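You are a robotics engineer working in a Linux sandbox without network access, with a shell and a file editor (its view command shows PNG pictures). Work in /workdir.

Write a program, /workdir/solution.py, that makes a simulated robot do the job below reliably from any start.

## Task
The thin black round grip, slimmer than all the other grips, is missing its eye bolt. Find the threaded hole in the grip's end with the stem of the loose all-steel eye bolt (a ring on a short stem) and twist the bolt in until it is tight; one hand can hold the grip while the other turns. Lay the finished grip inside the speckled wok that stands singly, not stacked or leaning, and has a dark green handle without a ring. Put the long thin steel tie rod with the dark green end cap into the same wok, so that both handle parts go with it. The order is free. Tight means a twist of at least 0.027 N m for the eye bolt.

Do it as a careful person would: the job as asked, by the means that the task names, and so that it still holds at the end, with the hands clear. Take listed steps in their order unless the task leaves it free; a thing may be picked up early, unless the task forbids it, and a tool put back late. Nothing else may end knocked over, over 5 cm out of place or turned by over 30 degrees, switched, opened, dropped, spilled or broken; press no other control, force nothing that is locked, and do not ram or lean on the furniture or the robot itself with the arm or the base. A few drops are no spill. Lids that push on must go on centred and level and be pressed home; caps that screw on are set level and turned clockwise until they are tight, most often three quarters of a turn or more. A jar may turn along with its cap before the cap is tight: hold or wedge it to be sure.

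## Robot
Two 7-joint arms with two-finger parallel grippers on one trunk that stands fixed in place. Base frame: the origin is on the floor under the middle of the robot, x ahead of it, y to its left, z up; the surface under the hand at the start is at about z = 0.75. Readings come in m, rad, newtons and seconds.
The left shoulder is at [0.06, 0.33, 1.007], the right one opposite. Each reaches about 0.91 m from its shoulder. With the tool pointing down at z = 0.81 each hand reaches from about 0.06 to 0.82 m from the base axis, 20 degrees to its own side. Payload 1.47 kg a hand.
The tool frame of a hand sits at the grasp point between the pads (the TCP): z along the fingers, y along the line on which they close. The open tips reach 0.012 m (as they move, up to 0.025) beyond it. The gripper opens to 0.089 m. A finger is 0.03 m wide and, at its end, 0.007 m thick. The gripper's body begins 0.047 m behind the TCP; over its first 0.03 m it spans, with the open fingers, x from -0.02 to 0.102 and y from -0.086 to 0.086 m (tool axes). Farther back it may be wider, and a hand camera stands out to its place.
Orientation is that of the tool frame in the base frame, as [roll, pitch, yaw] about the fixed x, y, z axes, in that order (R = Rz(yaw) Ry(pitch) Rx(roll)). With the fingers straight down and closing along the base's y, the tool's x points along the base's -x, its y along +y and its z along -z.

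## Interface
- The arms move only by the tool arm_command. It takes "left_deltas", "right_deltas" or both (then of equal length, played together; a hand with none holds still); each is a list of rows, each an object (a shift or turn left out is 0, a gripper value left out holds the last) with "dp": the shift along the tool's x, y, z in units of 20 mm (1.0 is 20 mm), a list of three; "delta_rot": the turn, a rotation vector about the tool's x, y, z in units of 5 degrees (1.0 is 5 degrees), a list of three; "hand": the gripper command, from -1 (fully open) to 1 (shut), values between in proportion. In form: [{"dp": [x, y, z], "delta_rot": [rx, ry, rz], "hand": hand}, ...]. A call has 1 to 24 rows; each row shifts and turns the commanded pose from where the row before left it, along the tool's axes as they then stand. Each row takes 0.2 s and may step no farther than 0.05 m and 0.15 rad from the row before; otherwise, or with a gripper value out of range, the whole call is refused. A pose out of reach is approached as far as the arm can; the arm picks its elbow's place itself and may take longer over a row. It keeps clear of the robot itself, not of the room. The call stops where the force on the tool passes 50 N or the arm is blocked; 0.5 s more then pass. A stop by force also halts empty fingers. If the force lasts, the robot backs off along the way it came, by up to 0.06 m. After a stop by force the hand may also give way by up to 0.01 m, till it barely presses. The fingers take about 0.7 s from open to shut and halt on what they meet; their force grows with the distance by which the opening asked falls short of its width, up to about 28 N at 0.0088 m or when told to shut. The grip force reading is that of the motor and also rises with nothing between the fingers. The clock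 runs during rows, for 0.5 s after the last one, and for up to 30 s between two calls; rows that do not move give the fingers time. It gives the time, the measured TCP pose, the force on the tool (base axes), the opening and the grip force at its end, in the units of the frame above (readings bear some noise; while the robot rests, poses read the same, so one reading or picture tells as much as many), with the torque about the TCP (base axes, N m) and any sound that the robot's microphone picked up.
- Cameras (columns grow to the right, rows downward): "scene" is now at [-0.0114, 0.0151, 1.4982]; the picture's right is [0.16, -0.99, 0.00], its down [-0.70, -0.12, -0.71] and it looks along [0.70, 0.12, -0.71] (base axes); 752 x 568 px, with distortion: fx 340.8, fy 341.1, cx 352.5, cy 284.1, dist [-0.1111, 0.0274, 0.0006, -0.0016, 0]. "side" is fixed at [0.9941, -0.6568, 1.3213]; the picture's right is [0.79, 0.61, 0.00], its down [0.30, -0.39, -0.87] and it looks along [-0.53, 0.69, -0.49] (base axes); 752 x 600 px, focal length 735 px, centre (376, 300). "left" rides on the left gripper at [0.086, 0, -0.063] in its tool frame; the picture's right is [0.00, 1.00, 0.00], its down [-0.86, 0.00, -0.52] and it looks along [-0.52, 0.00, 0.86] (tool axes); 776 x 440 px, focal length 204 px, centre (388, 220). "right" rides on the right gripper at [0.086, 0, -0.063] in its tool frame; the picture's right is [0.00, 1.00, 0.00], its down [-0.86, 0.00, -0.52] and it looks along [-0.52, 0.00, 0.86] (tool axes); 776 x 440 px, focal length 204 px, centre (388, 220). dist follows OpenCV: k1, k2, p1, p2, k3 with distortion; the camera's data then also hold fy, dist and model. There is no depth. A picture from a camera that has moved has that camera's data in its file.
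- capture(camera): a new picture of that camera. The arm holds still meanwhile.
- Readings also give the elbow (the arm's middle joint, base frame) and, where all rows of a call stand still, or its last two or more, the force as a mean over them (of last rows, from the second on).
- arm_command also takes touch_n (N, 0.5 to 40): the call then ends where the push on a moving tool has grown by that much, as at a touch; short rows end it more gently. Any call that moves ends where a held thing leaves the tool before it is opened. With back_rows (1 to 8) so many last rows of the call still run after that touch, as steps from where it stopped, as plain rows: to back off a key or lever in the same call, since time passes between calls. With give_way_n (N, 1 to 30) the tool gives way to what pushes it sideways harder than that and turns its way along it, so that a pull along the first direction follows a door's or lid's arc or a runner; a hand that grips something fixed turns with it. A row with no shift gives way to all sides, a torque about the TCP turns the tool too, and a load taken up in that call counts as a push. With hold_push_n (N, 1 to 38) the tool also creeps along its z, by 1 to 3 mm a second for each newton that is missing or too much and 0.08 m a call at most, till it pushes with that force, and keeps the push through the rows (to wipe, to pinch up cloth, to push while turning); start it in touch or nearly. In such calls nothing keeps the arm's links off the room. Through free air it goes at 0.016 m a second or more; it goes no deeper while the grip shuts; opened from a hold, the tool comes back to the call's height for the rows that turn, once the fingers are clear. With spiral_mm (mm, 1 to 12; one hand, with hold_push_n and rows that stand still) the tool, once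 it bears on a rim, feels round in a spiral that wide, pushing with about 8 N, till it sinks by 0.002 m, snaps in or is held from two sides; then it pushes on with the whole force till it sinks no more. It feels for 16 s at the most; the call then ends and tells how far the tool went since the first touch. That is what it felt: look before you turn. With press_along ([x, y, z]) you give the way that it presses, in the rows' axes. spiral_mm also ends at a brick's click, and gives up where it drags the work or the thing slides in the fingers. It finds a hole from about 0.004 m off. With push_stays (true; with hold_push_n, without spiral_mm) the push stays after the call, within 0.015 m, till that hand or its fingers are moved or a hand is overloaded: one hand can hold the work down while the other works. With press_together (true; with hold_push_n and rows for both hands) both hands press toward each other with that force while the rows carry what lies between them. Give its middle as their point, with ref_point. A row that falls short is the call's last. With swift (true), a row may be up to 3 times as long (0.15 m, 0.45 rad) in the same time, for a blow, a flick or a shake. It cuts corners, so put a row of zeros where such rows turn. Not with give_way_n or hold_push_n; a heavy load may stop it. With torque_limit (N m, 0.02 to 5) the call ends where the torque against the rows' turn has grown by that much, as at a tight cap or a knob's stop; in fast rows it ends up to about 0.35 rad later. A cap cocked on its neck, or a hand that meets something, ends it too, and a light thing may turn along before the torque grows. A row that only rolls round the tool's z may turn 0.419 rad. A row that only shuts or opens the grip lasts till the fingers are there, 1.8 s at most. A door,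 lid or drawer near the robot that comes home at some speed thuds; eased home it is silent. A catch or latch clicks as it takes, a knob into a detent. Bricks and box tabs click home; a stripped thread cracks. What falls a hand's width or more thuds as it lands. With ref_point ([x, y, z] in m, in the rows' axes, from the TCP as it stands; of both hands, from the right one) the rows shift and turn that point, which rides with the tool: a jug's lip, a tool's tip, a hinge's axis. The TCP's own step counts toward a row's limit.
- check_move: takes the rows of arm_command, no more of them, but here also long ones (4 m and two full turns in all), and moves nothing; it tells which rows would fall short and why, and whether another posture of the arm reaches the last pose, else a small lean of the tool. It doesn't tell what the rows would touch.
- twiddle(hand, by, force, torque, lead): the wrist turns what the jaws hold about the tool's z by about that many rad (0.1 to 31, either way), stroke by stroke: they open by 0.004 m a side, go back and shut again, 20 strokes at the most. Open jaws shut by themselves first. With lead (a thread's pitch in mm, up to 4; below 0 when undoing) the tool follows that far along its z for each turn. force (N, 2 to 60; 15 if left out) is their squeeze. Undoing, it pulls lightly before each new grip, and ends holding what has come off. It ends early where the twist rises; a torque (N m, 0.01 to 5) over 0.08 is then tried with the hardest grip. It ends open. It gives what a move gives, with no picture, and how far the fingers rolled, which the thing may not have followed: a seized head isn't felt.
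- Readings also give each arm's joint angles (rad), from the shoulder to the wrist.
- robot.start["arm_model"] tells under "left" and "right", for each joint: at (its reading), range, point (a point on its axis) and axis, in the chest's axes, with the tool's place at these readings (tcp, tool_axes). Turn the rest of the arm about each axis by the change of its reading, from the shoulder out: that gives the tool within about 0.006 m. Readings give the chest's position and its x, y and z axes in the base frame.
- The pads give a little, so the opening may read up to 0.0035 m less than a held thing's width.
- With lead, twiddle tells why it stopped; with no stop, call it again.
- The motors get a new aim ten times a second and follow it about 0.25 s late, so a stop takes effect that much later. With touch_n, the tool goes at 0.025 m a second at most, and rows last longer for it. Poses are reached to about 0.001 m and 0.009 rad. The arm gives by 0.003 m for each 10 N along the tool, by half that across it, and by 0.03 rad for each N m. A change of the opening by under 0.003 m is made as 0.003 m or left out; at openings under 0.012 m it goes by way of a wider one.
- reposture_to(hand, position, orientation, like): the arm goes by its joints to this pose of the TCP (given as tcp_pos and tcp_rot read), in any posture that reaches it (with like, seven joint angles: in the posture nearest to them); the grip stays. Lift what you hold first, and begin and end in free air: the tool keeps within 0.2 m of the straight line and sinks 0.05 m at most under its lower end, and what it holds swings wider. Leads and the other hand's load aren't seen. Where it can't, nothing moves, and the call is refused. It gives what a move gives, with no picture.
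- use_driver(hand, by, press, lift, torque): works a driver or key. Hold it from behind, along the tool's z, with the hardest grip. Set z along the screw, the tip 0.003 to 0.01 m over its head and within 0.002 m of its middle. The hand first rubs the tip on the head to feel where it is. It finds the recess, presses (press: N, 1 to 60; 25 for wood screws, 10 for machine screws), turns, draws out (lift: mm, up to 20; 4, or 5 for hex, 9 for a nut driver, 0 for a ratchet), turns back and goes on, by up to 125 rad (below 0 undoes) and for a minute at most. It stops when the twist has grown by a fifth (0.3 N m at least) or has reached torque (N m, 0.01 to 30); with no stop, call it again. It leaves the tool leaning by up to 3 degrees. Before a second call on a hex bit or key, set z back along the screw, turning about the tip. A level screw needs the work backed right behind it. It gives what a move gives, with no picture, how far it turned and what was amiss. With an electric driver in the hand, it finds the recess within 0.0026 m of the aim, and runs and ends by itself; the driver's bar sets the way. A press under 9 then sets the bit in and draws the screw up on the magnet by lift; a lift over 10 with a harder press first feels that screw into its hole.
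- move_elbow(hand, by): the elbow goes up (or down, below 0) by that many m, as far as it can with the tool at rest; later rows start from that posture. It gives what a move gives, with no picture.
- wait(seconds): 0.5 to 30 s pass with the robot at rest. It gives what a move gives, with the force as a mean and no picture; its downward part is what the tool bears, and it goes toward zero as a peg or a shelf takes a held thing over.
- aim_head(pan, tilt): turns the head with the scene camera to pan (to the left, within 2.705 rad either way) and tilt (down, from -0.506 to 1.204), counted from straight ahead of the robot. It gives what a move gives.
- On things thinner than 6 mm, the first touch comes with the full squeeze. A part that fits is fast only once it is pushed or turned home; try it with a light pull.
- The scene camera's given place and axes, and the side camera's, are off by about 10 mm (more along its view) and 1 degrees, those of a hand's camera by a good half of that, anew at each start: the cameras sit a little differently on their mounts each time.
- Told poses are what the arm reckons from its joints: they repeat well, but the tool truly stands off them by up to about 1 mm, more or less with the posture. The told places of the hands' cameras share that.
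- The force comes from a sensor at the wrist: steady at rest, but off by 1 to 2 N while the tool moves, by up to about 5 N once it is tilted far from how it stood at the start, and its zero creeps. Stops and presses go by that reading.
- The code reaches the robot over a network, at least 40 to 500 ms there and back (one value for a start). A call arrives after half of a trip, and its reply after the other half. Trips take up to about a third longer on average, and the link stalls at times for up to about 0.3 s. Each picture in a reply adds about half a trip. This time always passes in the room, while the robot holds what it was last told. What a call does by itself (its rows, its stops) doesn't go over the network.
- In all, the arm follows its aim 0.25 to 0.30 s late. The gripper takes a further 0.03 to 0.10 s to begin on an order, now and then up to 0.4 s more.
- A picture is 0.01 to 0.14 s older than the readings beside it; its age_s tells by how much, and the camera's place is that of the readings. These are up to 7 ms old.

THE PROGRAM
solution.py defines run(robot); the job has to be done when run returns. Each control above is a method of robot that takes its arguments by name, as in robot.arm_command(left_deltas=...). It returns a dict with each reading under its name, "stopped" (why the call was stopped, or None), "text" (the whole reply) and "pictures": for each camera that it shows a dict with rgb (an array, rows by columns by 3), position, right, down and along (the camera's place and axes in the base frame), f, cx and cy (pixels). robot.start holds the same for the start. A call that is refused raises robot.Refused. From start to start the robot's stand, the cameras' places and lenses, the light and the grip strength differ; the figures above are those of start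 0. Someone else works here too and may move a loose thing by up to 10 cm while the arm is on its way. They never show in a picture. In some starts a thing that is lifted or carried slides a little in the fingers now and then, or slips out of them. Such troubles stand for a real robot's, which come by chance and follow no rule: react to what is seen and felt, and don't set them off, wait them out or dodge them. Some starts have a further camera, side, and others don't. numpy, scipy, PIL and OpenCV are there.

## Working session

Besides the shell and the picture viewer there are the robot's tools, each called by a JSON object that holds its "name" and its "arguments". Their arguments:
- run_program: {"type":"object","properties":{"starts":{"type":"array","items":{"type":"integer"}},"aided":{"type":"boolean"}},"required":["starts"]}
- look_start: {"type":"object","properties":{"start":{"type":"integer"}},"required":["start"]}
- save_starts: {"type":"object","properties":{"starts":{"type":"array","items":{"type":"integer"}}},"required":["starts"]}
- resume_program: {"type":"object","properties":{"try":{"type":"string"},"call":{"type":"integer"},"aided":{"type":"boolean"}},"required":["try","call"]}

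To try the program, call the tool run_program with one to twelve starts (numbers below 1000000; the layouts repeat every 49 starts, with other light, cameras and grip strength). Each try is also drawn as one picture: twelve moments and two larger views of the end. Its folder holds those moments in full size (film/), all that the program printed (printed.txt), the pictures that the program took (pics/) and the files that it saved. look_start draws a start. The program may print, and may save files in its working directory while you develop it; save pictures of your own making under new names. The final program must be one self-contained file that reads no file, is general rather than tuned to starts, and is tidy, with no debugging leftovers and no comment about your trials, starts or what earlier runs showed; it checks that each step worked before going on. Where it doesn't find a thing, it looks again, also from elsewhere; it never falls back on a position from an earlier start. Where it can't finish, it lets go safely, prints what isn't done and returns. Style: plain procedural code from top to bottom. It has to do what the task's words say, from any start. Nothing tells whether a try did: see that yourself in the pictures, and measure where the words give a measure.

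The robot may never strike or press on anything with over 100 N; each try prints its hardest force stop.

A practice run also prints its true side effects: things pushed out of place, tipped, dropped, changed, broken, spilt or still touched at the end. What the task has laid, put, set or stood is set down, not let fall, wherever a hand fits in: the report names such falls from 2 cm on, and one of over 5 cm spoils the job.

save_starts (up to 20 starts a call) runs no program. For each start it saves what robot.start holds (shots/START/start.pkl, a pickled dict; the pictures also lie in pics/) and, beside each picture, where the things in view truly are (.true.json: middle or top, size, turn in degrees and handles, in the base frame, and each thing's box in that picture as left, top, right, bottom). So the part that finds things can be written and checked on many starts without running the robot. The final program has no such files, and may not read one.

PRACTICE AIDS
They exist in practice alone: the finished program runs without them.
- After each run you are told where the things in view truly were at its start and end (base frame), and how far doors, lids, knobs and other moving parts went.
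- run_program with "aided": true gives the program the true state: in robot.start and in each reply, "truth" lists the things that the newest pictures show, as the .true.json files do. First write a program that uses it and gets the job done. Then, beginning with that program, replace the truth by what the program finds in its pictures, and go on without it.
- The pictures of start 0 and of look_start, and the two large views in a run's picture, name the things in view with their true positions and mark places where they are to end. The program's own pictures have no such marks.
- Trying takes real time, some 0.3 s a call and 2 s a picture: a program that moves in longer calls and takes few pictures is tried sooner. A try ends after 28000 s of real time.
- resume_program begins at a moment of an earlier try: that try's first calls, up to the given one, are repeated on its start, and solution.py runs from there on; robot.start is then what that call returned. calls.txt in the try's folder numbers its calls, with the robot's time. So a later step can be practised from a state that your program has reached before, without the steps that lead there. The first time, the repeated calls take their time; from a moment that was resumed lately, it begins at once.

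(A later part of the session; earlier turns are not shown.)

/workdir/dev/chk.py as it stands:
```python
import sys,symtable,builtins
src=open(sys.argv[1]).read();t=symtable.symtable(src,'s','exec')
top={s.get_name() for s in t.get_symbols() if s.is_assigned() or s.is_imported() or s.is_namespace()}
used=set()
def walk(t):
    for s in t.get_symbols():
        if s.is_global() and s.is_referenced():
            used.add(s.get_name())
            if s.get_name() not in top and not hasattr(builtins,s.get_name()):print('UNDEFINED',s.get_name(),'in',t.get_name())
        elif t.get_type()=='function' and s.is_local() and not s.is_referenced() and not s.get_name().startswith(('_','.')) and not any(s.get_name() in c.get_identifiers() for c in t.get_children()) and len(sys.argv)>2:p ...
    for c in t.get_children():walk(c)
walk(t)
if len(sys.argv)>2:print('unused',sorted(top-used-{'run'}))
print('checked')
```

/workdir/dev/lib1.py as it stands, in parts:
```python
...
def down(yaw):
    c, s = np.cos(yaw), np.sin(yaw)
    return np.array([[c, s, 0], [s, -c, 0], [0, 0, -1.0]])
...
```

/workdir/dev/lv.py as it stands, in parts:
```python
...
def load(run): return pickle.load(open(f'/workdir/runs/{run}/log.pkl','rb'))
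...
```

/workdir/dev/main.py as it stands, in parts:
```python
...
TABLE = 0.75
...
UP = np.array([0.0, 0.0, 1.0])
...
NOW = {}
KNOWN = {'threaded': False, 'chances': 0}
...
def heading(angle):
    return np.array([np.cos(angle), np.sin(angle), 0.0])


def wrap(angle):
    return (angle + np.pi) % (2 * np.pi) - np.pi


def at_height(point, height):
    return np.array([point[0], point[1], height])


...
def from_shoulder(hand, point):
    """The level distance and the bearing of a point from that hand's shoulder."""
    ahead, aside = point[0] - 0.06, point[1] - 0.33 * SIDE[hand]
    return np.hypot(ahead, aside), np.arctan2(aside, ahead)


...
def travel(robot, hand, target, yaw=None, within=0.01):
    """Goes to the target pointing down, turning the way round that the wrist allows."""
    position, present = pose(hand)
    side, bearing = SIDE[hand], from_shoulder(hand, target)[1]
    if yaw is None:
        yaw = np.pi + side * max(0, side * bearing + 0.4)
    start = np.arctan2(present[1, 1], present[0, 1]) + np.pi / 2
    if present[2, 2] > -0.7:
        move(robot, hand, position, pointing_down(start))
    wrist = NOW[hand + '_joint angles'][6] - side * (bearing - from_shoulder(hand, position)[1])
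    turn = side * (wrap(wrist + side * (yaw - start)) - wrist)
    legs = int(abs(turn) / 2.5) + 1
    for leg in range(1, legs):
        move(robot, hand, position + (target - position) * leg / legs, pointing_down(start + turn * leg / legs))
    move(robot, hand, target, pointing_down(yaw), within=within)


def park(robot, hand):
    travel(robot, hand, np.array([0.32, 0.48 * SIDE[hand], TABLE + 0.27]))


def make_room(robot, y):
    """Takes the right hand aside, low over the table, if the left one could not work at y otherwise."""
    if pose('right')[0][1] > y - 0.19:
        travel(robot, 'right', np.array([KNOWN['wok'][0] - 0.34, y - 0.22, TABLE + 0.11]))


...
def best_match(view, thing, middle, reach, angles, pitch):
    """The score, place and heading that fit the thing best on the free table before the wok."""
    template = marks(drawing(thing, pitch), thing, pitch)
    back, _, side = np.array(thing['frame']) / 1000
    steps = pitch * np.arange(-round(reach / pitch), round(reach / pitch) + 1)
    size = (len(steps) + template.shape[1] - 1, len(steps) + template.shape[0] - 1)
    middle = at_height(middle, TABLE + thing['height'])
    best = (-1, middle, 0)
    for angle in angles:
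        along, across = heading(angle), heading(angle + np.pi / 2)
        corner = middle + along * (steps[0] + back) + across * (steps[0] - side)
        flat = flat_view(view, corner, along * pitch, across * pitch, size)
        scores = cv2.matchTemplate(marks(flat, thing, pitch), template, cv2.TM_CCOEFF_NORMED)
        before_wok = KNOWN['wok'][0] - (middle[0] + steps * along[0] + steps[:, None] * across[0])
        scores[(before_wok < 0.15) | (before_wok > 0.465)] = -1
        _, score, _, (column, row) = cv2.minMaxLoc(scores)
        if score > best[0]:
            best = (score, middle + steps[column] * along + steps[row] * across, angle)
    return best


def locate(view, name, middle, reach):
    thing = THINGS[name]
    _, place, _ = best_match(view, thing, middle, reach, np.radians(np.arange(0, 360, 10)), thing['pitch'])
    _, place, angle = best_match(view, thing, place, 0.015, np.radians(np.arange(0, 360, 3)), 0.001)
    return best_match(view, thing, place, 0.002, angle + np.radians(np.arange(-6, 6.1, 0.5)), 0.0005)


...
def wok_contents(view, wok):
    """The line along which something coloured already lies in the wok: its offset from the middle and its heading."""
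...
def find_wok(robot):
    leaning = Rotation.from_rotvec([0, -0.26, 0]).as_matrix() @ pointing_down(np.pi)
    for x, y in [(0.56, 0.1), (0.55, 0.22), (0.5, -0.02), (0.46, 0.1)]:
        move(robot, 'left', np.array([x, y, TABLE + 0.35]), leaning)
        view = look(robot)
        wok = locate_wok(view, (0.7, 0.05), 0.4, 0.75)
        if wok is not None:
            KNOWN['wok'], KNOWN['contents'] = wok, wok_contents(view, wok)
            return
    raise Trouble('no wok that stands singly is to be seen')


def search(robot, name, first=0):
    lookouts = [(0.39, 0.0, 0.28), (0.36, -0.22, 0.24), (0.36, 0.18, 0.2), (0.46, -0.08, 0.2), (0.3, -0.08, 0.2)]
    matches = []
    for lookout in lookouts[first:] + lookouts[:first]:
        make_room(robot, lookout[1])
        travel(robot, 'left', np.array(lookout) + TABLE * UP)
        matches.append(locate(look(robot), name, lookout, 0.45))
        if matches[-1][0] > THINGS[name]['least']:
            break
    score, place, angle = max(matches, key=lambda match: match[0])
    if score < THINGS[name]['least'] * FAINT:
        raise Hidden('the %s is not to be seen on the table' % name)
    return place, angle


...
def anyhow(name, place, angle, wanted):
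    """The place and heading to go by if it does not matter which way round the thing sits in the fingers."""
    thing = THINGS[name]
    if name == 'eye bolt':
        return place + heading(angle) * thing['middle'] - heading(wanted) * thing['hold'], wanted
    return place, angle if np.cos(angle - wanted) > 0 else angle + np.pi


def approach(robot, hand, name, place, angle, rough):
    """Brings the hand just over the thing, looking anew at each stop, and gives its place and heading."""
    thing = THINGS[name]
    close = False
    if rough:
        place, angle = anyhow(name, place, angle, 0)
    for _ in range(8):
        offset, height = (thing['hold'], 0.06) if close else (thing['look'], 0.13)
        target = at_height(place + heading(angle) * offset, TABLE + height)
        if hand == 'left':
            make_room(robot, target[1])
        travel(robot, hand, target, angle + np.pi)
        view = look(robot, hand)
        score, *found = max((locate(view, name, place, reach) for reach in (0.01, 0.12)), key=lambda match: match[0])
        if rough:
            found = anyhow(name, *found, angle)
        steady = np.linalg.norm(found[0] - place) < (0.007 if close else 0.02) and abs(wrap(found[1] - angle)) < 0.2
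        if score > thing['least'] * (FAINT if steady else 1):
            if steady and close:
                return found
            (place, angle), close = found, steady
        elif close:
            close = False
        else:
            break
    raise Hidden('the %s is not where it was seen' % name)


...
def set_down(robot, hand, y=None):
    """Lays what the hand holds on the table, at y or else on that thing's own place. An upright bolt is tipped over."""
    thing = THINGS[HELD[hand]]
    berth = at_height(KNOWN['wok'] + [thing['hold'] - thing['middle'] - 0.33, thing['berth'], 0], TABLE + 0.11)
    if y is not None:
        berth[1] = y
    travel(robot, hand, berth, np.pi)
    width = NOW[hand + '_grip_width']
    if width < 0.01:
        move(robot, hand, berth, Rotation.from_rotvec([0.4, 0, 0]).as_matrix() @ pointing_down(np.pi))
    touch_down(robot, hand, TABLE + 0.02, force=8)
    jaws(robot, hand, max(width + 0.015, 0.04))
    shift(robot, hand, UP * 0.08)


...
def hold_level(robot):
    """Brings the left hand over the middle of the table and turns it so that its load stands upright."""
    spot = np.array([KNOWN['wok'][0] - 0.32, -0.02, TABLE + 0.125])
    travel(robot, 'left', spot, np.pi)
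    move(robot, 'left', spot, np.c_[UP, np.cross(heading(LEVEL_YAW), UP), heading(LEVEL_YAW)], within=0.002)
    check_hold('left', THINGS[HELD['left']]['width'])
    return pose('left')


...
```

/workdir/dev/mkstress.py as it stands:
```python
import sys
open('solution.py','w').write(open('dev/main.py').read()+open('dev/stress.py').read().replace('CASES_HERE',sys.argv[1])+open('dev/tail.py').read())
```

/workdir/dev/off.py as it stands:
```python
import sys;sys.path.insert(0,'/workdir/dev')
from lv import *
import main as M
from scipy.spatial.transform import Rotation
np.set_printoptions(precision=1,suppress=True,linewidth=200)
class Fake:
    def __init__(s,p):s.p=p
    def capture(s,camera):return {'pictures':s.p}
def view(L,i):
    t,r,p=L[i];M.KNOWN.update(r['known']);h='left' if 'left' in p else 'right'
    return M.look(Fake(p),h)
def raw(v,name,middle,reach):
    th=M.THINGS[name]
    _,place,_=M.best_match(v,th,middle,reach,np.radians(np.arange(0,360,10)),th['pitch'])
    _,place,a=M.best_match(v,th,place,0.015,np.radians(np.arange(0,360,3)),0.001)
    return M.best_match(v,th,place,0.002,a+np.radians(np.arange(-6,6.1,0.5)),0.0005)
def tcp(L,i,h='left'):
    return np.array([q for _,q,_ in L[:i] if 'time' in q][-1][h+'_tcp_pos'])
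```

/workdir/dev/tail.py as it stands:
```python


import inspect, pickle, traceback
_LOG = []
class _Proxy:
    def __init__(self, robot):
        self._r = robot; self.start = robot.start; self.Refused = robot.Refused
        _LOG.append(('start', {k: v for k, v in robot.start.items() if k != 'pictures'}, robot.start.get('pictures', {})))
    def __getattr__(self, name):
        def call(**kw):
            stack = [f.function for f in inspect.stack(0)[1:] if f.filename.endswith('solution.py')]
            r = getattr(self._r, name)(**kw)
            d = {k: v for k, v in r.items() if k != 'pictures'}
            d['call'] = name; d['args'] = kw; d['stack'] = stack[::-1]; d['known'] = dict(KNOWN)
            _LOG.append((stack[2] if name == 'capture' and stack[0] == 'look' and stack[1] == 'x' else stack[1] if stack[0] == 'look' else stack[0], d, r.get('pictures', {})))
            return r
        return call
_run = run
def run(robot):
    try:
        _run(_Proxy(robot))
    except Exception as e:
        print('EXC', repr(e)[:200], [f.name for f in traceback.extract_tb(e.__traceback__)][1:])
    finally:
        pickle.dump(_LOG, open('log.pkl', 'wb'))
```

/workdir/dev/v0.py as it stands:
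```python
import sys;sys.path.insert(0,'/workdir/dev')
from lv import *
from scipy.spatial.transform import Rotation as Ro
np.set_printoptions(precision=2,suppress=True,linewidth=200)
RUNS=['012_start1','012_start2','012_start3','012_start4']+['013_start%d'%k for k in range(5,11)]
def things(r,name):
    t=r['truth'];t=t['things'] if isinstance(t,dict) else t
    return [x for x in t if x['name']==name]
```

```bash
cd /workdir; python3 dev/tr.py 020_start21 170 200; cat dev/tr.py; cat dev/brief.py; cat dev/kin.py
```

```text
170 341.8 run>persist>again>pick_bolt>pick>search>travel>move l 390.1 -0.6 1030.7 F[ 0.2 -0.2  0.1] Tz0.00 w0.0 q3.06  
171 run>persist>again>pick_bolt>pick>search>look capture
172 346.4 run>persist>again>pick_bolt>pick>grasp>jaws l 390.3 -0.8 1030.0 F[ 0.2 -0.2  0.2] Tz0.00 w60.3 q3.06  
173 348.1 run>persist>again>pick_bolt>pick>grasp>approach>travel>move l 448.5 115.0 880.3 F[ 1.3 -0.5  0.6] Tz0.00 w60.3 q2.45  
174 run>persist>again>pick_bolt>pick>grasp>approach>look capture
175 350.5 run>persist>again>pick_bolt>pick>grasp>approach>travel>move l 437.2 116.6 809.9 F[ 0.3 -0.5  0.5] Tz0.00 w60.3 q2.42  
176 run>persist>again>pick_bolt>pick>grasp>approach>look capture
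177 352.8 run>persist>again>pick_bolt>pick>grasp>jaws l 437.1 116.6 809.8 F[ 0.3 -0.3  0.4] Tz0.00 w41.1 q2.41  
178 353.7 run>persist>again>pick_bolt>pick>grasp>travel>move l 437.3 117.0 804.8 F[ 0.1 -0.2  0.1] Tz0.00 w41.1 q2.44  
179 356.1 run>persist>again>pick_bolt>pick>grasp>touch_dow l 437.0 117.0 791.5 F[ 0.2 -0.1  1.2] Tz0.00 w41.1 q2.45 row 9 (left hand): the force on the tool changed by 
180 357.6 run>persist>again>pick_bolt>pick>grasp>shift>move l 436.9 116.7 852.0 F[0.1 0.  0.4] Tz-0.01 w41.1 q2.44  
181 359.3 run>persist>again>pick_bolt>pick>search>travel>move l 454.3 -39.8 928.0 F[ 0.4 -0.5  0.3] Tz0.00 w41.1 q3.06  ['left hand out of reach, approached as far as the arm can: row 5 (row 5']
182 360.2 run>persist>again>pick_bolt>pick>search>travel>move l 454.1 -39.6 928.0 F[ 0.4 -0.4  0.3] Tz0.00 w41.1 q3.06  ['left hand out of reach, approached as far as the arm can: row 1 (row 1']
183 361.0 run>persist>again>pick_bolt>pick>search>travel>move l 454.1 -39.6 927.9 F[ 0.3 -0.3  0.4] Tz-0.01 w41.1 q3.06  ['left hand out of reach, approached as far as the arm can: row 1 (row 1']
184 364.7 run>persist>again>pick>search>travel>move l 433.1 -26.2 963.1 F[ 0.2 -0.3  0.2] Tz0.00 w41.1 q0.95  
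185 368.3 run>persist>again>pick>search>travel>move l 411.1 -12.8 995.6 F[ 0.2 -0.2  0.6] Tz-0.01 w41.1 q-1.15  
186 372.0 run>persist>again>pick>search>travel>move l 390.3 -0.3 1029.9 F[ 0.4 -0.1  0.1] Tz0.00 w41.1 q-3.06  
187 run>persist>again>pick>search>look capture
188 374.9 run>persist>again>pick>grasp>jaws l 390.5 0.2 1030.1 F[ 0.5 -0.3  0.4] Tz0.00 w60.3 q-3.06  
189 379.0 run>persist>again>pick>grasp>approach>travel>move l 404.5 -4.0 955.1 F[ 0.3 -0.5  0.3] Tz0.00 w60.3 q-0.84  
190 383.0 run>persist>again>pick>grasp>approach>travel>move l 418.9 -8.1 880.6 F[ 0.3 -0.3  0.3] Tz0.00 w60.3 q1.47  
191 run>persist>again>pick>grasp>approach>look capture
192 387.7 run>persist>again>pick>grasp>approach>travel>move l 420.4 19.0 880.4 F[ 0.4 -0.3  0.2] Tz0.00 w60.3 q-0.15  
193 390.7 run>persist>again>pick>grasp>approach>travel>move l 423.5 46.1 879.9 F[ 0.2 -0.3  0.2] Tz0.01 w60.3 q-1.76  
194 run>persist>again>pick>grasp>approach>look capture
195 393.8 run>persist>again>pick>grasp>approach>travel>move l 423.0 -8.6 810.5 F[ 0.4 -0.1  0.3] Tz-0.01 w60.3 q-1.64  
196 run>persist>again>pick>grasp>approach>look capture
197 396.3 run>persist>again>pick>grasp>jaws l 423.3 -8.4 810.6 F[ 0.5 -0.1  0.4] Tz0.00 w43.2 q-1.64  
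198 397.2 run>persist>again>pick>grasp>travel>move l 423.4 -11.1 804.7 F[ 0.4 -0.3  0.3] Tz0.00 w43.2 q-1.64  
199 401.4 run>persist>again>pick>grasp>touch_dow l 423.3 -11.0 773.6 F[0.4 0.  0.9] Tz0.00 w43.2 q-1.64 row 18 (left hand): the force on the tool changed b 
200 402.2 run>persist>again>pick>grasp>shift>move l 423.2 -10.8 776.7 F[ 0.4 -0.2  0.4] Tz0.00 w43.2 q-1.64  
exec(open('/workdir/dev/v0.py').read())
np.set_printoptions(precision=1,suppress=True,linewidth=250)
def inhand(r):
    out=''
    if 'truth' not in r or 'time' not in r:return out
    for h in('left','right'):
        p=np.array(r[h+'_tcp_pos']);R=Ro.from_euler('xyz',r[h+'_tcp_rot']).as_matrix()
        for n,s in(('eye bolt','bolt'),('thin round grip','grip'),('tie rod end cap','cap')):
            for t in things(r,n):
                d=R.T@(np.array(t['centre'])-p)*1e3
                if abs(d[1])<8 and np.linalg.norm(d)<65 and r[h+'_grip_width']<0.035:out+=' %s/%s %s y%s t%s'%(s,h[0],' '.join('%.1f'%x for x in d),t.get('yaw',''),t.get('tilt',''))
    return out
def line(i,r):
    if 'time' not in r:return '%3d %s capture'%(i,'>'.join(r['stack'][1:]))
    a=r.get('args',{});h='left' if 'left_deltas' in a else 'right'
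    ex=[l[:70] for l in r['text'].split('\n') if not l.startswith(('left_','right_','left j','right j','chest','head','time','stopped'))]
    return '%3d %5.1f %s %s %s F%s Tz%.2f w%.1f q%.2f%s %s %s'%(i,r['time'],'>'.join(x[:9] for x in r.get('stack',['',''])[1:] if x not in('command','glide','_run')),h[0],' '.join('%.1f'%(x*1e3) for x in r[h+'_tcp_pos']),np.array(r[h+'_force']),r[h+'_ft_torque'][2],r[h+'_grip_width']*1e3,r[h+'_joint angles'][6],inhand(r),(r['stopped'] or '')[11:62],ex or '')
if __name__=='__main__':
    L=load(sys.argv[1]);a,b=(list(map(int,sys.argv[2:4]))+[10**6])[:2] if len(sys.argv)>2 else (0,10**6)
    for i,(t,r,p) in enumerate(L):
        if a<=i<=b and i:print(line(i,r))
exec(open('/workdir/dev/tr.py').read().split("if __name__")[0])
for run in sys.argv[1:]:
    L=load(run);print('==',run);out=[]
    for i,(t,r,p) in enumerate(L):
        if not i:continue
        st=r['stack']
        if p and 'time' not in r:out.append(st[-2][0]);continue
        a=r['args'];h='left' if 'left_deltas' in a else 'right';pos=np.array(r[h+'_tcp_pos'])*1e3
        if st[-3:-2]==['touch_down']:out.append('[%d %s %s %.0f,%.0f,%.0f q%.2f]'%(i,st[-4][:5],h[0],*pos,r[h+'_joint angles'][6]))
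        elif r['stopped']:out.append('<%d STOP %s %.0f,%.0f,%.0f %s>'%(i,'>'.join(x[:6] for x in st[2:-2]),*pos,r['stopped'][11:90]))
        elif 'clasp' in st and 'grasp' in st:out.append('w%.0f'%(r[h+'_grip_width']*1e3))
    print(' '.join(out)[:int(2600)])
import pickle,numpy as np
from scipy.spatial.transform import Rotation as Ro
from scipy.optimize import least_squares
np.set_printoptions(precision=3,suppress=True,linewidth=200)
st=pickle.load(open('/workdir/shots/0/start.pkl','rb'))
C=np.array(st['chest position'])
def fk(h,q):
    m=st['arm_model'][h];R=np.eye(3);t=np.zeros(3);pts=[]
    for a,p,ax,qq in zip(m['at'],m['point'],m['axis'],q):
        p=np.array(p);pts.append(R@p+t+C)
        Rj=Ro.from_rotvec(np.array(ax)/np.linalg.norm(ax)*(qq-a)).as_matrix()
        t=t+R@(p-Rj@p);R=R@Rj
    return R@np.array(m['tcp'])+t+C,R@np.array(m['tool_axes']).T,np.array(pts)
def ik(h,p,R,q0,w=1e-3):
    m=st['arm_model'][h];lo,hi=np.array(m['range']).T
    def f(q):
        a,B,_=fk(h,q);return np.r_[a-p,0.2*Ro.from_matrix(R.T@B).as_rotvec(),w*(q-q0)]
    s=least_squares(f,np.clip(q0,lo+.01,hi-.01),bounds=(lo,hi));return s.x,np.linalg.norm(s.fun[:6])
if __name__=='__main__':
    print(fk('left',[0.99, 0.342, -0.176, 1.957, 0.079, 0.85, -2.37]))
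    rng=np.random.default_rng(0)
    for az in(-90,-70,-45):
        z=np.array([np.cos(np.radians(az)),np.sin(np.radians(az)),0]);x=np.array([0,0,1.]);R=np.c_[x,np.cross(z,x),z]
        print('az',az)
        for k in range(8):
            q0=np.array([0.9,0,0,1.8,0,1,0])+rng.normal(size=7)*[.5,.3,.5,.3,2,1,2]
            q,e=ik('left',np.array([0.42,-0.04,0.89]),R,q0)
            if e<1e-3:print(q,fk('left',q)[2][[3,4]].ravel())
```

```bash
cd /workdir; cat > /tmp/a.py <<'E'
exec(open('/workdir/dev/off.py').read())
np.set_printoptions(precision=2)
for run in ['020_start21','018_start22','018_start25','018_start19']:
    L=load(run);print(run)
    for i,(t,r,p) in enumerate(L):
        if t=='search' and p and 'time' not in r:
            q=[q for _,q,_ in L[:i] if 'time' in q][-1]
            if abs(q['left_tcp_pos'][0]-0.39)<0.01: print(i,np.array(q['left_joint angles']),np.array(q['left_elbow']))
print(L[0][1]['arm_model']['left']['range'])
E
python3 /tmp/a.py; grep -n "reposture" -r dev/*.py | head
```

```text
020_start21
10 [ 1.82 -0.08 -1.    1.91 -0.07  1.27 -2.3 ] [0.1  0.32 1.3 ]
31 [ 1.34 -0.06 -0.54  1.92 -0.03  1.27 -2.34] [0.09 0.31 1.3 ]
55 [ 1.66 -0.06 -0.85  1.9  -0.04  1.28 -2.32] [0.1  0.31 1.3 ]
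84 [ 1.8  -0.08 -0.98  1.9  -0.07  1.28 -2.31] [0.1  0.31 1.3 ]
102 [ 2.08 -0.14 -1.24  1.91 -0.13  1.28 -2.25] [0.11 0.33 1.3 ]
119 [ 1.96 -0.08 -1.14  1.89 -0.07  1.29 -2.3 ] [0.1  0.31 1.3 ]
138 [ 2.59  0.15 -1.88  1.9   0.15  1.29 -2.48] [0.06 0.27 1.3 ]
155 [ 1.84  1.42 -2.17  1.78  1.25  2.1   3.06] [0.03 0.04 1.08]
171 [ 1.84  1.41 -2.17  1.78  1.25  2.1   3.06] [0.03 0.04 1.08]
187 [ 2.07  1.01 -1.93  1.83  0.93  1.73 -3.06] [-0.01  0.1   1.18]
018_start22
10 [ 1.06 -0.05 -0.27  1.91 -0.02  1.27 -2.34] [0.09 0.3  1.3 ]
30 [ 0.76 -0.05  0.02  1.91  0.    1.27 -2.36] [0.09 0.3  1.3 ]
63 [ 0.66 -0.04  0.12  1.91  0.01  1.28 -2.37] [0.09 0.3  1.3 ]
018_start25
10 [ 0.84 -0.05 -0.05  1.91 -0.    1.27 -2.36] [0.09 0.3  1.3 ]
30 [ 0.73 -0.04  0.06  1.91 -0.    1.27 -2.35] [0.09 0.3  1.3 ]
65 [ 0.61 -0.04  0.17  1.91  0.01  1.28 -2.36] [0.09 0.3  1.3 ]
88 [ 0.51 -0.04  0.27  1.9   0.01  1.28 -2.37] [0.09 0.3  1.3 ]
108 [-0.1  -0.08  0.85  1.92  0.06  1.27 -2.4 ] [0.08 0.29 1.3 ]
123 [-0.64  0.7   1.82  1.86 -0.68  1.51 -1.83] [0.23 0.4  1.24]
158 [-0.74  0.47  1.78  1.89 -0.47  1.38 -1.99] [0.19 0.38 1.27]
214 [-0.24 -0.06  1.    1.9   0.05  1.29 -2.4 ] [0.08 0.29 1.3 ]
228 [-0.55 -0.16  1.26  1.91  0.16  1.28 -2.49] [0.06 0.27 1.3 ]
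261 [-1.48  0.07  2.29  1.92 -0.06  1.27 -2.31] [0.1  0.31 1.3 ]
286 [-0.64  0.68  1.81  1.86 -0.66  1.49 -1.84] [0.23 0.39 1.24]
311 [-0.56  0.85  1.86  1.84 -0.8   1.61 -1.74] [0.26 0.4  1.21]
336 [-0.51  0.98  1.92  1.83 -0.91  1.7  -1.67] [0.29 0.4  1.19]
361 [-0.45  1.08  1.96  1.81 -0.99  1.79 -1.62] [0.3  0.4  1.16]
386 [-0.41  1.18  2.01  1.81 -1.06  1.87 -1.58] [0.32 0.39 1.14]
411 [-0.36  1.27  2.07  1.8  -1.13  1.96 -1.54] [0.33 0.38 1.12]
436 [-0.32  1.33  2.11  1.79 -1.18  2.02 -1.51] [0.34 0.38 1.1 ]
018_start19
10 [ 1.06 -0.04 -0.26  1.91 -0.01  1.27 -2.34] [0.09 0.3  1.3 ]
30 [ 0.84 -0.04 -0.05  1.91 -0.    1.27 -2.35] [0.09 0.3  1.3 ]
51 [ 0.69 -0.04  0.09  1.91  0.01  1.27 -2.36] [0.09 0.3  1.3 ]
62 [ 0.67 -0.04  0.11  1.91  0.    1.28 -2.36] [0.09 0.3  1.3 ]
81 [ 0.6  -0.04  0.18  1.91  0.01  1.27 -2.37] [0.09 0.3  1.3 ]
94 [ 0.58 -0.04  0.2   1.91  0.01  1.28 -2.36] [0.09 0.3  1.3 ]
112 [ 0.79 -0.04 -0.01  1.91 -0.    1.27 -2.35] [0.09 0.3  1.3 ]
129 [ 0.76 -0.04  0.02  1.9  -0.    1.28 -2.35] [0.09 0.3  1.3 ]
142 [ 0.72 -0.04  0.06  1.91  0.    1.27 -2.35] [0.09 0.3  1.3 ]
153 [ 0.7  -0.05  0.08  1.91  0.01  1.27 -2.35] [0.09 0.3  1.3 ]
171 [ 0.63 -0.04  0.15  1.91  0.01  1.27 -2.37] [0.09 0.3  1.3 ]
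184 [ 0.59 -0.04  0.18  1.91  0.01  1.28 -2.37] [0.09 0.3  1.3 ]
195 [ 0.58 -0.05  0.2   1.92  0.01  1.27 -2.37] [0.08 0.3  1.3 ]
212 [ 0.59 -0.04  0.2   1.91  0.01  1.28 -2.36] [0.09 0.3  1.3 ]
226 [ 0.52 -0.05  0.26  1.91  0.01  1.27 -2.37] [0.09 0.3  1.3 ]
249 [ 0.78 -0.05  0.    1.92 -0.    1.26 -2.36] [0.09 0.3  1.3 ]
260 [ 0.74 -0.04  0.04  1.9   0.    1.28 -2.35] [0.09 0.3  1.3 ]
277 [ 0.66 -0.04  0.12  1.91  0.01  1.28 -2.36] [0.09 0.3  1.3 ]
290 [ 0.64 -0.05  0.14  1.91  0.01  1.27 -2.36] [0.09 0.3  1.3 ]
301 [ 0.61 -0.04  0.16  1.91  0.02  1.28 -2.36] [0.09 0.3  1.3 ]
318 [ 0.61 -0.04  0.17  1.91  0.01  1.28 -2.36] [0.09 0.3  1.3 ]
342 [ 0.59 -0.04  0.19  1.91  0.01  1.27 -2.35] [0.09 0.3  1.3 ]
360 [ 0.82 -0.04 -0.03  1.9   0.    1.28 -2.35] [0.09 0.3  1.3 ]
377 [ 0.72 -0.04  0.06  1.9   0.    1.28 -2.35] [0.09 0.3  1.3 ]
390 [ 0.69 -0.04  0.09  1.91  0.    1.27 -2.36] [0.09 0.3  1.3 ]
401 [ 0.66 -0.04  0.12  1.9   0.01  1.28 -2.36] [0.09 0.3  1.3 ]
417 [ 0.67 -0.04  0.12  1.91  0.    1.27 -2.36] [0.09 0.3  1.3 ]
428 [ 0.64 -0.04  0.15  1.91 -0.    1.28 -2.35] [0.09 0.3  1.3 ]
445 [ 0.59 -0.04  0.19  1.91  0.01  1.28 -2.36] [0.09 0.3  1.3 ]
458 [ 0.57 -0.05  0.21  1.91  0.01  1.27 -2.36] [0.09 0.3  1.3 ]
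479 [ 0.62 -0.04  0.17  1.9   0.    1.28 -2.35] [0.09 0.3  1.3 ]
496 [ 0.58 -0.04  0.2   1.9   0.01  1.27 -2.36] [0.09 0.3  1.3 ]
509 [ 0.52 -0.04  0.26  1.9   0.01  1.28 -2.37] [0.09 0.3  1.3 ]
521 [ 0.5  -0.05  0.28  1.91  0.02  1.27 -2.37] [0.08 0.3  1.3 ]
538 [ 0.48 -0.04  0.29  1.91  0.01  1.28 -2.37] [0.09 0.3  1.3 ]
[[-3.05433, 3.05433], [-2.02458, 2.05949], [-3.05433, 3.05433], [-0.05236, 3.15905], [-3.05433, 3.05433], [-1.65806, 3.10669], [-3.05433, 3.05433]]
```

```bash
cd /workdir; python3 - <<'E'
s=open('dev/main.py').read()
def rep(a,b,n=1):
    global s
    assert s.count(a)==n,(a,s.count(a))
    s=s.replace(a,b)
rep('''    """Goes to the target pointing down, turning the way round that the wrist allows."""''','''    """Goes to the target pointing down. It turns the short way round unless that would pass the wrist's stop."""''')
rep('''    wrist = NOW[hand + '_joint angles'][6] - side * (bearing - from_shoulder(hand, position)[1])
    turn = side * (wrap(wrist + side * (yaw - start)) - wrist)
''','''    wrist, turn = side * NOW[hand + '_joint angles'][6], wrap(yaw - start)
    wrist += wrap(start - bearing - wrist) + turn
    if abs(wrist) > np.pi + 0.15:
        turn -= 2 * np.pi * np.sign(wrist)
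''')
rep('''        before_wok = KNOWN['wok'][0] - (middle[0] + steps * along[0] + steps[:, None] * across[0])
        scores[(before_wok < 0.15) | (before_wok > 0.465)] = -1
''','''        x, y = (middle[axis] - KNOWN['table'][axis] + steps * along[axis] + steps[:, None] * across[axis] for axis in (0, 1))
        scores[(x < -0.135) | (x > 0.18) | (y > 0.29)] = -1
''')
rep('''            KNOWN['wok'], KNOWN['contents'] = wok, wok_contents(view, wok)
''','''            KNOWN.update(wok=wok, contents=wok_contents(view, wok), table=at_height(wok - [0.33, 0, 0], TABLE))
''')
rep("np.array([KNOWN['wok'][0] - 0.34, y - 0.22, TABLE + 0.11])","np.array([KNOWN['table'][0] - 0.01, y - 0.22, TABLE + 0.11])")
rep("berth = at_height(KNOWN['wok'] + [thing['hold'] - thing['middle'] - 0.33, thing['berth'], 0], TABLE + 0.11)","berth = KNOWN['table'] + [thing['hold'] - thing['middle'], thing['berth'], 0.11]")
rep("spot = np.array([KNOWN['wok'][0] - 0.32, -0.02, TABLE + 0.125])","spot = np.array([KNOWN['table'][0] + 0.01, -0.02, TABLE + 0.125])")
rep('''        travel(robot, 'left', np.array(lookout) + TABLE * UP)
''','''        travel(robot, 'left', np.array(lookout) + TABLE * UP)
        raise_elbow(robot, 'left')
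''')
rep('''def park(robot, hand):
''','''def raise_elbow(robot, hand):
    """Long swings let the elbow sag sideways, which shows as a twist of the forearm."""
    if abs(NOW[hand + '_joint angles'][4]) > 0.45:
        NOW.update(robot.move_elbow(hand=hand, by=0.2))


def park(robot, hand):
''')
rep('''        if rough:
            found = anyhow(name, *found, angle)
        steady''','''        if close and name == 'grip':
            found = with_known_ends(*found, place, angle)
        if rough:
            found = anyhow(name, *found, angle)
        steady''')
rep('''def approach(robot''','''def with_known_ends(place, angle, known_place, known_angle):
    """From close by the grip shows its line well but not its ends, so these are kept from the look before."""
    if np.cos(angle - known_angle) < 0:
        angle += np.pi
    slide = (known_place - place) @ heading(angle)
    return place + heading(angle) * (slide if abs(slide) < 0.025 else 0), angle


def approach(robot''')
open('dev/main.py','w').write(s)
s=open('dev/off.py').read()
s=s.replace("M.KNOWN.update(r['known']);","M.KNOWN.update(r['known']);M.KNOWN['table']=r['known'].get('table',M.at_height(M.KNOWN['wok']-[0.33,0,0],0.75));")
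open('dev/off.py','w').write(s)
E
cat > dev/rs.py <<'E'
exec(open('/workdir/dev/off.py').read())
from multiprocessing import Pool
cv2.setNumThreads(1)
TN={'grip':'thin round grip','eye bolt':'eye bolt','tie rod':'tie rod end cap'}
def job(run):
    L=load(run);out=[];ns=0
    for i,(t,r,p) in enumerate(L):
        if not p or 'time' in r or not i:continue
        T=[np.array(x['centre']) for x in r.get('truth',[]) if x['name']==TN['tie rod']]
        if t=='search':ns+=1
        if ('put_tie_rod' in r['stack'] and t in('search','approach')) or (t=='search' and ns==3):
            s,pl,a=M.locate(view(L,i),'tie rod',tcp(L,i),0.45 if t=='search' else 0.12)
            d=min([(c-pl) for c in T]+[np.ones(3)],key=np.linalg.norm)
            out.append('%s%d %.2f d%.0f,%.0f a%.0f'%(t[0],i,s,d@M.heading(a)*1e3,d@M.heading(a+np.pi/2)*1e3,np.degrees(M.wrap(a))))
    return run+' '+' | '.join(out)
print('\n'.join(Pool(2).map(job,sys.argv[1:])))
E
python3 dev/chk.py dev/main.py u; time python3 dev/rs.py 018_start21 018_start22 018_start23 018_start24 018_start26 018_start27 018_start29 018_start30 018_start31 017_start14 017_start16 020_start30 019_start30
```

```text
unused []
checked
018_start21 s10 0.87 d-1,1 a-0 | a13 0.85 d0,1 a-0 | a15 0.70 d-1,1 a-1 | s63 0.53 d871,-1114 a97
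018_start22 s10 0.89 d3,1 a-0 | a13 0.87 d1,0 a0 | a15 0.70 d0,1 a-0 | s63 0.60 d1075,918 a4
018_start23 s10 0.92 d-0,1 a-0 | a13 0.89 d0,2 a0 | a15 0.70 d-1,2 a-1 | s65 0.57 d-123,1409 a-50
018_start24 s10 0.92 d-2,-1 a0 | a13 0.87 d-1,1 a0 | a15 0.74 d-1,1 a0 | s65 0.61 d-620,-1271 a161
018_start26 s10 0.89 d-1,-1 a0 | a13 0.87 d-1,0 a0 | a15 0.73 d-1,0 a0 | s64 0.62 d1099,890 a6
018_start27 s10 0.88 d-5,1 a0 | a13 0.87 d-1,1 a-0 | a15 0.69 d-2,1 a-1 | s46 0.48 d-123,-1409 a140
018_start29 s10 0.91 d-1,-0 a-0 | a13 0.89 d0,-0 a-0 | a15 0.73 d-1,0 a-1 | s64 0.64 d-791,-1172 a169
018_start30 s10 0.91 d-3,3 a-1 | a13 0.87 d-1,1 a-1 | a15 0.70 d-1,1 a0 | s65 0.61 d928,1067 a-4
018_start31 s10 0.92 d-0,0 a-1 | a13 0.89 d0,1 a-1 | a15 0.73 d-1,1 a-2 | s63 0.61 d1067,928 a4
017_start14 s10 0.86 d-2,-2 a0 | a13 0.85 d-1,-0 a0 | a15 0.68 d-1,-0 a-0 | s66 0.56 d1122,861 a7
017_start16 s10 0.91 d-0,0 a0 | a13 0.89 d0,0 a-0 | a15 0.71 d-1,0 a-0 | s64 0.59 d1067,928 a4
020_start30 s10 0.90 d-3,3 a-1 | a13 0.86 d-1,1 a-1 | a15 0.70 d-2,1 a-2 | s48 0.50 d-144,-320 a144
019_start30 s10 0.90 d-3,2 a-1 | a13 0.88 d-1,0 a-1 | a15 0.70 d-1,1 a-2 | s48 0.49 d-150,-320 a145
real	1m8.073s
user	1m44.285s
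sys	0m3.959s
```

```bash
cd /workdir; grep -n "_CASES = " solution.py; cat runs/020_start2[12]/printed.txt | cut -c1-200 | head -60; python3 dev/slips.py '018_*' '017_*' | cut -c1-220 | head -50
```

```text
658:_CASES = {
CASE ('grip', -0.26, 0.03, 180) True 104
CASE ('grip', -0.23, 0.0, 60) True 171
CASE ('grip', -0.36, -0.075, 90) True 205
CASE ('eye bolt', -0.25, -0.2, 20) True 239
CASE ('eye bolt', -0.42, 0.25, -120) True 273
Setback: the left hand was stopped on its way
Setback: the left hand was stopped on its way
Setback: the left hand cannot reach its aim
LAST eye bolt False 361
LAST grip True 424
CASE ('grip', -0.398, 0.08, 180) True 92
CASE ('grip', -0.25, 0.1, 170) True 163
Setback: the grip is not where it was seen
Setback: the grip is not where it was seen
Setback: the grip is not where it was seen
CASE ('grip', -0.24, -0.2, 90) False 396
Setback: the grip is not where it was seen
Setback: the left hand cannot reach its aim
Setback: the left hand cannot reach its aim
CASE ('grip', -0.33, 0.2, -25) False 600
Setback: the left hand cannot reach its aim
Setback: the left hand cannot reach its aim
Setback: the left hand cannot reach its aim
CASE ('grip', -0.44, -0.2, -80) False 746
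Setback: the left hand cannot reach its aim
Setback: the left hand cannot reach its aim
Setback: the left hand cannot reach its aim
CASE ('grip', -0.24, -0.25, -140) False 913
Setback: the left hand cannot reach its aim
Setback: the left hand cannot reach its aim
Setback: the left hand cannot reach its aim
LAST grip False 1069
017_start16 66 fit_bol>pick>grasp>approac>make_ro>travel r w4 wok 686 100 from 345 -220 861 at 346 -324 860 stoppe /3 ->  bolt(349 -358 752 y29.0) grip(306 -105 761 y-90.0)
017_start16 67 recover>park>travel r w0 wok 686 100 from 346 -324 860 at 342 -344 880 stoppe /6 ->  bolt(349 -358 752 y29.0) grip(306 -105 761 y-90.0)
017_start16 89 fit_bol>pick>set_dow>travel r w28 wok 686 100 from 352 -142 827 at 356 -26 834 stoppe /15 ->  bolt(377 -86 752 y88.0) grip(306 -105 761 y-91.0)
017_start19 81 fit_bol>hold_le>travel l w22 wok 684 46 from 276 -221 817 at 313 -137 841 stoppe /9 ->  grip(472 -105 761 y-147.0)
017_start19 111 recover>set_dow>travel l w22 wok 684 46 from 364 -20 875 at 364 -20 876 stoppe /12 ->  bolt(355 17 772 y0.0) grip(380 -1 761 y-8.0) rod(651 45 767 y3.0)
018_start19 44 fit_bol>hand_ov>bring_r>travel r w25 wok 686 46 from 320 -480 1020 at 362 -103 952 stoppe /10 ->  bolt(500 -53 752 y57.0) grip(306 -155 761 y-90.0)
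018_start19 45 recover>shift r w25 wok 686 46 from 362 -103 952 at 362 -103 961 stoppe /4 ->  bolt(500 -53 752 y57.0) grip(306 -155 761 y-90.0)
018_start19 413 fit_bol>pick_bo>set_dow>travel l w22 wok 686 46 from 340 -30 817 at 340 90 840 stoppe /4 ->  bolt(500 -53 752 y57.0) grip(372 141 761 y-92.0)
018_start24 85 fit_bol>pick>grasp>shift l w22 wok 736 52 from 324 -155 777 at 324 -155 817 stoppe /5 ->  grip(354 -147 761 y-89.0)
018_start25 80 fit_bol>bring_r>travel r w4 wok 682 44 from 342 -370 860 at 359 -95 1010 stoppe /8 ->  bolt(351 -78 752 y17.0) grip(370 124 762 y-90.0)
018_start25 104 fit_bol>hand_ov>hold_le l w29 wok 682 44 from 362 -20 874 at 362 -19 875 stoppe /15 ->  bolt(260 -78 752 y-134.0) grip(370 126 761 y-90.0) rod(650 35 767 y3.0)
018_start25 119 fit_bol>hand_ov>hold_le>travel l w29 wok 682 44 from 256 -74 814 at 335 -34 860 stoppe /18 ->  bolt(319 -42 752 y137.0) grip(370 126 761 y-90.0)
018_start25 204 recover>make_ro>travel r w4 wok 682 44 from 348 -139 950 at 344 -212 884 stoppe /12 ->  bolt(347 -124 752 y-35.0)
018_start25 225 fit_bol>hand_ov>hold_le>travel l w29 wok 682 44 from 348 -121 813 at 362 -20 875 stoppe /7 ->  bolt(351 -7 752 y7.0) grip(289 125 761 y90.0) rod(650 35 767 y3.0)
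018_start27 42 fit_bol>hand_ov>hold_le l w29 wok 788 102 from 468 -20 876 at 468 -20 876 stoppe /15 ->  bolt(366 109 752 y80.0) grip(405 -148 761 y89.0)
018_start27 58 fit_bol>hand_ov>hold_le>travel l w29 wok 788 102 from 362 109 815 at 411 51 842 stoppe /11 ->  bolt(411 80 752 y158.0) grip(405 -148 761 y89.0)
```

```bash
cd /workdir; sed -n 658,668p solution.py | cut -c1-400
```

```text
_CASES = {
(0,1):[('grip',-0.398,0.08,180),('grip',-0.25,0.1,170),('grip',-0.24,-0.2,90),('grip',-0.33,0.2,-25),('grip',-0.44,-0.2,-80),('grip',-0.24,-0.25,-140)],
(2,1):[('grip',-0.26,0.03,180),('grip',-0.23,0.0,60),('grip',-0.36,-0.075,90),('eye bolt',-0.25,-0.2,20),('eye bolt',-0.42,0.25,-120)],
(1,2):[('grip',-0.318,-0.084,0),('eye bolt',-0.3,0.0,0)],
(1,0):[('eye bolt',-0.3,-0.3,50),('grip',-0.35,-0.31,-30)],
}
_job = run
def _put(robot, name, dx, dy, ang):
    pick(robot, name)
    t = THINGS[name]; ang = np.radians(ang)
    hand = 'left'
```

```bash
cd /workdir; python3 dev/mkstress.py "{
(0,1):[('grip',-0.398,0.08,180),('grip',-0.25,0.1,170),('grip',-0.24,-0.2,90),('grip',-0.33,0.2,-25),('grip',-0.44,-0.2,-80),('grip',-0.24,-0.25,-140)],
(2,1):[('grip',-0.26,0.03,180),('grip',-0.23,0.0,60),('grip',-0.36,-0.075,90),('eye bolt',-0.25,-0.2,20),('eye bolt',-0.42,0.25,-120)],
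}"; python3 dev/chk.py solution.py
```

```text
checked
```

{"name": "run_program", "arguments": {"starts": [22,21], "aided": true}}

```text
start 22: the program ran to its end; ended at 389 s after 189 calls; force stops 0; side effects: none; picture: runs/021_start22/film.png
truly, at the start (base frame, m): thin round grip middle [0.306, -0.105, 0.761], turned -90.0 degrees; wok top [0.687, 0.098, 0.753], turned -74.0 degrees; handle tie rod middle [0.392, 0.113, 0.764], turned -90.0 degrees; speckled wok middle [0.687, 0.098, 0.794], turned -74.0 degrees; tie rod end cap middle [0.365, 0.113, 0.764], slid to 0.0002 (shut 0.0, open 0.08); nut middle [0.628, 0.245, 0.815], turned 16.0 degrees; wok handle middle [0.622, 0.33, 0.811], turned -74.0 degrees; eye bolt middle [0.369, -0.01, 0.752], turned -90.0 degrees; screwdriver middle [0.692, 0.128, 0.773], turned 6.0 degrees; eye bolt middle [0.588, -0.238, 0.796], turned -90.0 degrees
truly, at the end (base frame, m): thin round grip middle [0.372, 0.177, 0.761], turned 90.0 degrees; wok top [0.687, 0.098, 0.753], turned -74.0 degrees; handle tie rod middle [0.653, 0.092, 0.767], turned 1.0 degrees; speckled wok middle [0.687, 0.098, 0.794], turned -74.0 degrees; eye bolt middle [0.369, -0.01, 0.752], turned -90.0 degrees; nut middle [0.628, 0.245, 0.815], turned 16.0 degrees; wok handle middle [0.622, 0.33, 0.811], turned -74.0 degrees; tie rod end cap middle [0.654, 0.065, 0.767], slid to 0.0001 (shut 0.0, open 0.08); screwdriver middle [0.692, 0.128, 0.773], turned 6.0 degrees; bare wok middle [0.67, -0.474, 0.849], turned 108.0 degrees; bare wok middle [0.67, -0.474, 0.842], turned 90.0 degrees; patterned rag middle [0.631, -0.072, 0.752], its own corners [[0.563, -0.086, 0.755], [0.57, -0.05, 0.753], [0.694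, -0.059, 0.753], [0.688, -0.095, 0.755]], 41% lying open; bare wok middle [0.67, -0.474, 0.834], turned 126.0 degrees; bare wok middle [0.67, -0.474, 0.827], turned 108.0 degrees; bare wok middle [0.67, -0.474, 0.82], turned 90.0 degrees; bare wok middle [0.67, -0.474, 0.813], turned 126.0 degrees
truly, parts that move: tie rod end cap slides from 0 (shut) to 80 (open) mm: 0.2 at the start, 0.1 to 0.2 on the way, 0.1 at the end
CASE ('grip', -0.398, 0.08, 180) True 93
CASE ('grip', -0.25, 0.1, 170) True 132
CASE ('grip', -0.24, -0.2, 90) True 172
CASE ('grip', -0.33, 0.2, -25) True 216
CASE ('grip', -0.44, -0.2, -80) True 274
CASE ('grip', -0.24, -0.25, -140) True 342
LAST grip True 389

start 21: the program ran to its end; ended at 435 s after 220 calls; force stops 0; side effects: none; picture: runs/021_start21/film.png
truly, at the start (base frame, m): thin round grip middle [0.406, -0.105, 0.761], turned -90.0 degrees; wok top [0.787, 0.098, 0.753], turned -75.0 degrees; handle tie rod middle [0.492, 0.113, 0.764], turned -90.0 degrees; speckled wok middle [0.787, 0.098, 0.794], turned -75.0 degrees; tie rod end cap middle [0.465, 0.113, 0.764], slid to 0.0002 (shut 0.0, open 0.08); eye bolt middle [0.469, -0.01, 0.752], turned -90.0 degrees; wok handle middle [0.723, 0.329, 0.811], turned -74.0 degrees; nut middle [0.761, 0.255, 0.815], turned 16.0 degrees
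truly, at the end (base frame, m): thin round grip middle [0.471, 0.18, 0.761], turned -90.0 degrees; wok top [0.787, 0.098, 0.753], turned -75.0 degrees; handle tie rod middle [0.755, 0.09, 0.767], turned 0.0 degrees; speckled wok middle [0.787, 0.098, 0.794], turned -75.0 degrees; eye bolt middle [0.454, 0.068, 0.752], turned 90.0 degrees; wok handle middle [0.723, 0.33, 0.811], turned -74.0 degrees; nut middle [0.761, 0.255, 0.815], turned 16.0 degrees; tie rod end cap middle [0.755, 0.066, 0.767], slid to 0.0039 (shut 0.0, open 0.08); screwdriver middle [0.795, 0.127, 0.772], turned 9.0 degrees; patterned rag middle [0.731, -0.072, 0.752], its own corners [[0.663, -0.086, 0.755], [0.67, -0.05, 0.753], [0.794, -0.059, 0.753], [0.788, -0.095, 0.755]], 41% lying open
truly, parts that move: tie rod end cap slides from 0 (shut) to 80 (open) mm: 0.2 at the start, 0.2 to 4.3 on the way, 3.9 at the end
Setback: the left hand was stopped on its way
CASE ('grip', -0.26, 0.03, 180) True 120
CASE ('grip', -0.23, 0.0, 60) True 172
CASE ('grip', -0.36, -0.075, 90) True 203
Setback: the left hand was stopped on its way
CASE ('eye bolt', -0.25, -0.2, 20) True 264
CASE ('eye bolt', -0.42, 0.25, -120) True 301
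Setback: the left hand was stopped on its way
LAST eye bolt True 384
LAST grip True 435
```

```bash
cd /workdir; python3 dev/slips.py '021_*' | cut -c1-220; python3 dev/brief.py 021_start21 021_start22; grep -c move_elbow runs/021_*/calls.txt
```

```text
021_start21 45 <lambda>_put>travel l w22 wok 786 98 from 375 -105 817 at 434 -30 837 stoppe /12 ->  bolt(469 -10 752 y-90.0) grip(435 -28 764 y-37.0)
021_start21 121 <lambda>_put l w29 wok 786 98 from 545 -99 880 at 543 -99 809 stoppe /2 ->  bolt(541 -88 752 y-175.0) grip(427 22 761 y0.0) rod(755 90 767 y0.0)
021_start21 173 again>set_dow>travel l w29 wok 786 98 from 358 340 814 at 388 261 828 stoppe /15 ->  bolt(387 273 752 y-74.0) grip(427 22 761 y0.0)
== 021_start21
g g f s a a [18 grasp l 468,112,773 q-2.98] w28 l [27 lay_i l 754,72,781 q-1.45] s a a [41 grasp l 376,-106,774 q-2.44] w22 <45 STOP persis><lambd>_put>travel>move 434,-30,837 row 8 (left hand): the held thing left the tool; the commanded pose is now the > s a a [57 grasp l 417,-49,774 q-1.79] w22 [63 _put l 557,129,777 q-0.15] s s a a a [81 grasp l 558,135,774 q-0.26] w22 [87 _put l 541,72,777 q-2.06] s a a [99 grasp l 539,71,774 q-2.09] w22 [105 _put l 426,-8,777 q-1.34] s a a [117 grasp l 477,-11,774 q-2.92] w29 <121 STOP persis><lambd>_put>move 543,-99,809 row 2 (left hand): the held thing left the tool; the commanded pose is now the > s a a [133 grasp l 539,-84,774 q-1.21] w29 [138 _put l 545,-99,775 q-2.41] s a a [150 grasp l 544,-101,774 q-2.45] w29 [156 _put l 362,340,775 q0.17] s a a [170 grasp l 359,340,774 q-0.05] w29 <173 STOP persis>again>set_do>travel>move 388,261,828 row 9 (left hand): the held thing left the tool; the commanded pose is now the > s a a [187 grasp l 382,273,774 q-0.39] w29 [192 set_d l 459,68,788 q-2.93] [193 set_d l 459,68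,775 q-2.92] s s s s a a [212 grasp l 423,-8,774 q-1.04] w22 [217 set_d l 442,178,788 q-2.89] [218 set_d l 442,177,778 q-2.91]
== 021_start22
g g f s a a [19 grasp l 366,113,773 q-2.56] w28 l [28 lay_i l 653,66,779 q-1.24] s a a [40 grasp l 275,-104,774 q-1.96] w22 [47 _put l 318,172,777 q0.55] s a a [61 grasp l 319,171,774 q0.57] w22 [67 _put l 464,186,777 q0.18] s a a [81 grasp l 463,185,774 q0.25] w22 [87 _put l 444,-139,776 q-0.45] s s a a [102 grasp l 442,-139,774 q-0.47] w22 [109 _put l 326,305,777 q2.73] s s s a a [129 grasp l 328,305,774 q2.65] w22 [135 _put l 238,-77,777 q3.07] s s a a a a a [159 grasp l 268,-21,774 q-2.15] w22 [166 _put l 468,-138,777 q1.42] s a a [180 grasp l 467,-137,773 q1.46] w22 [186 set_d l 340,178,788 q-2.60] [187 set_d l 340,178,777 q-2.61]
runs/021_start21/calls.txt:1
runs/021_start22/calls.txt:0
```

```bash
cd /workdir; cp dev/main.py dev/main_v21.py; cat dev/main.py dev/tail.py > solution.py; python3 dev/chk.py solution.py
```

```text
checked
```

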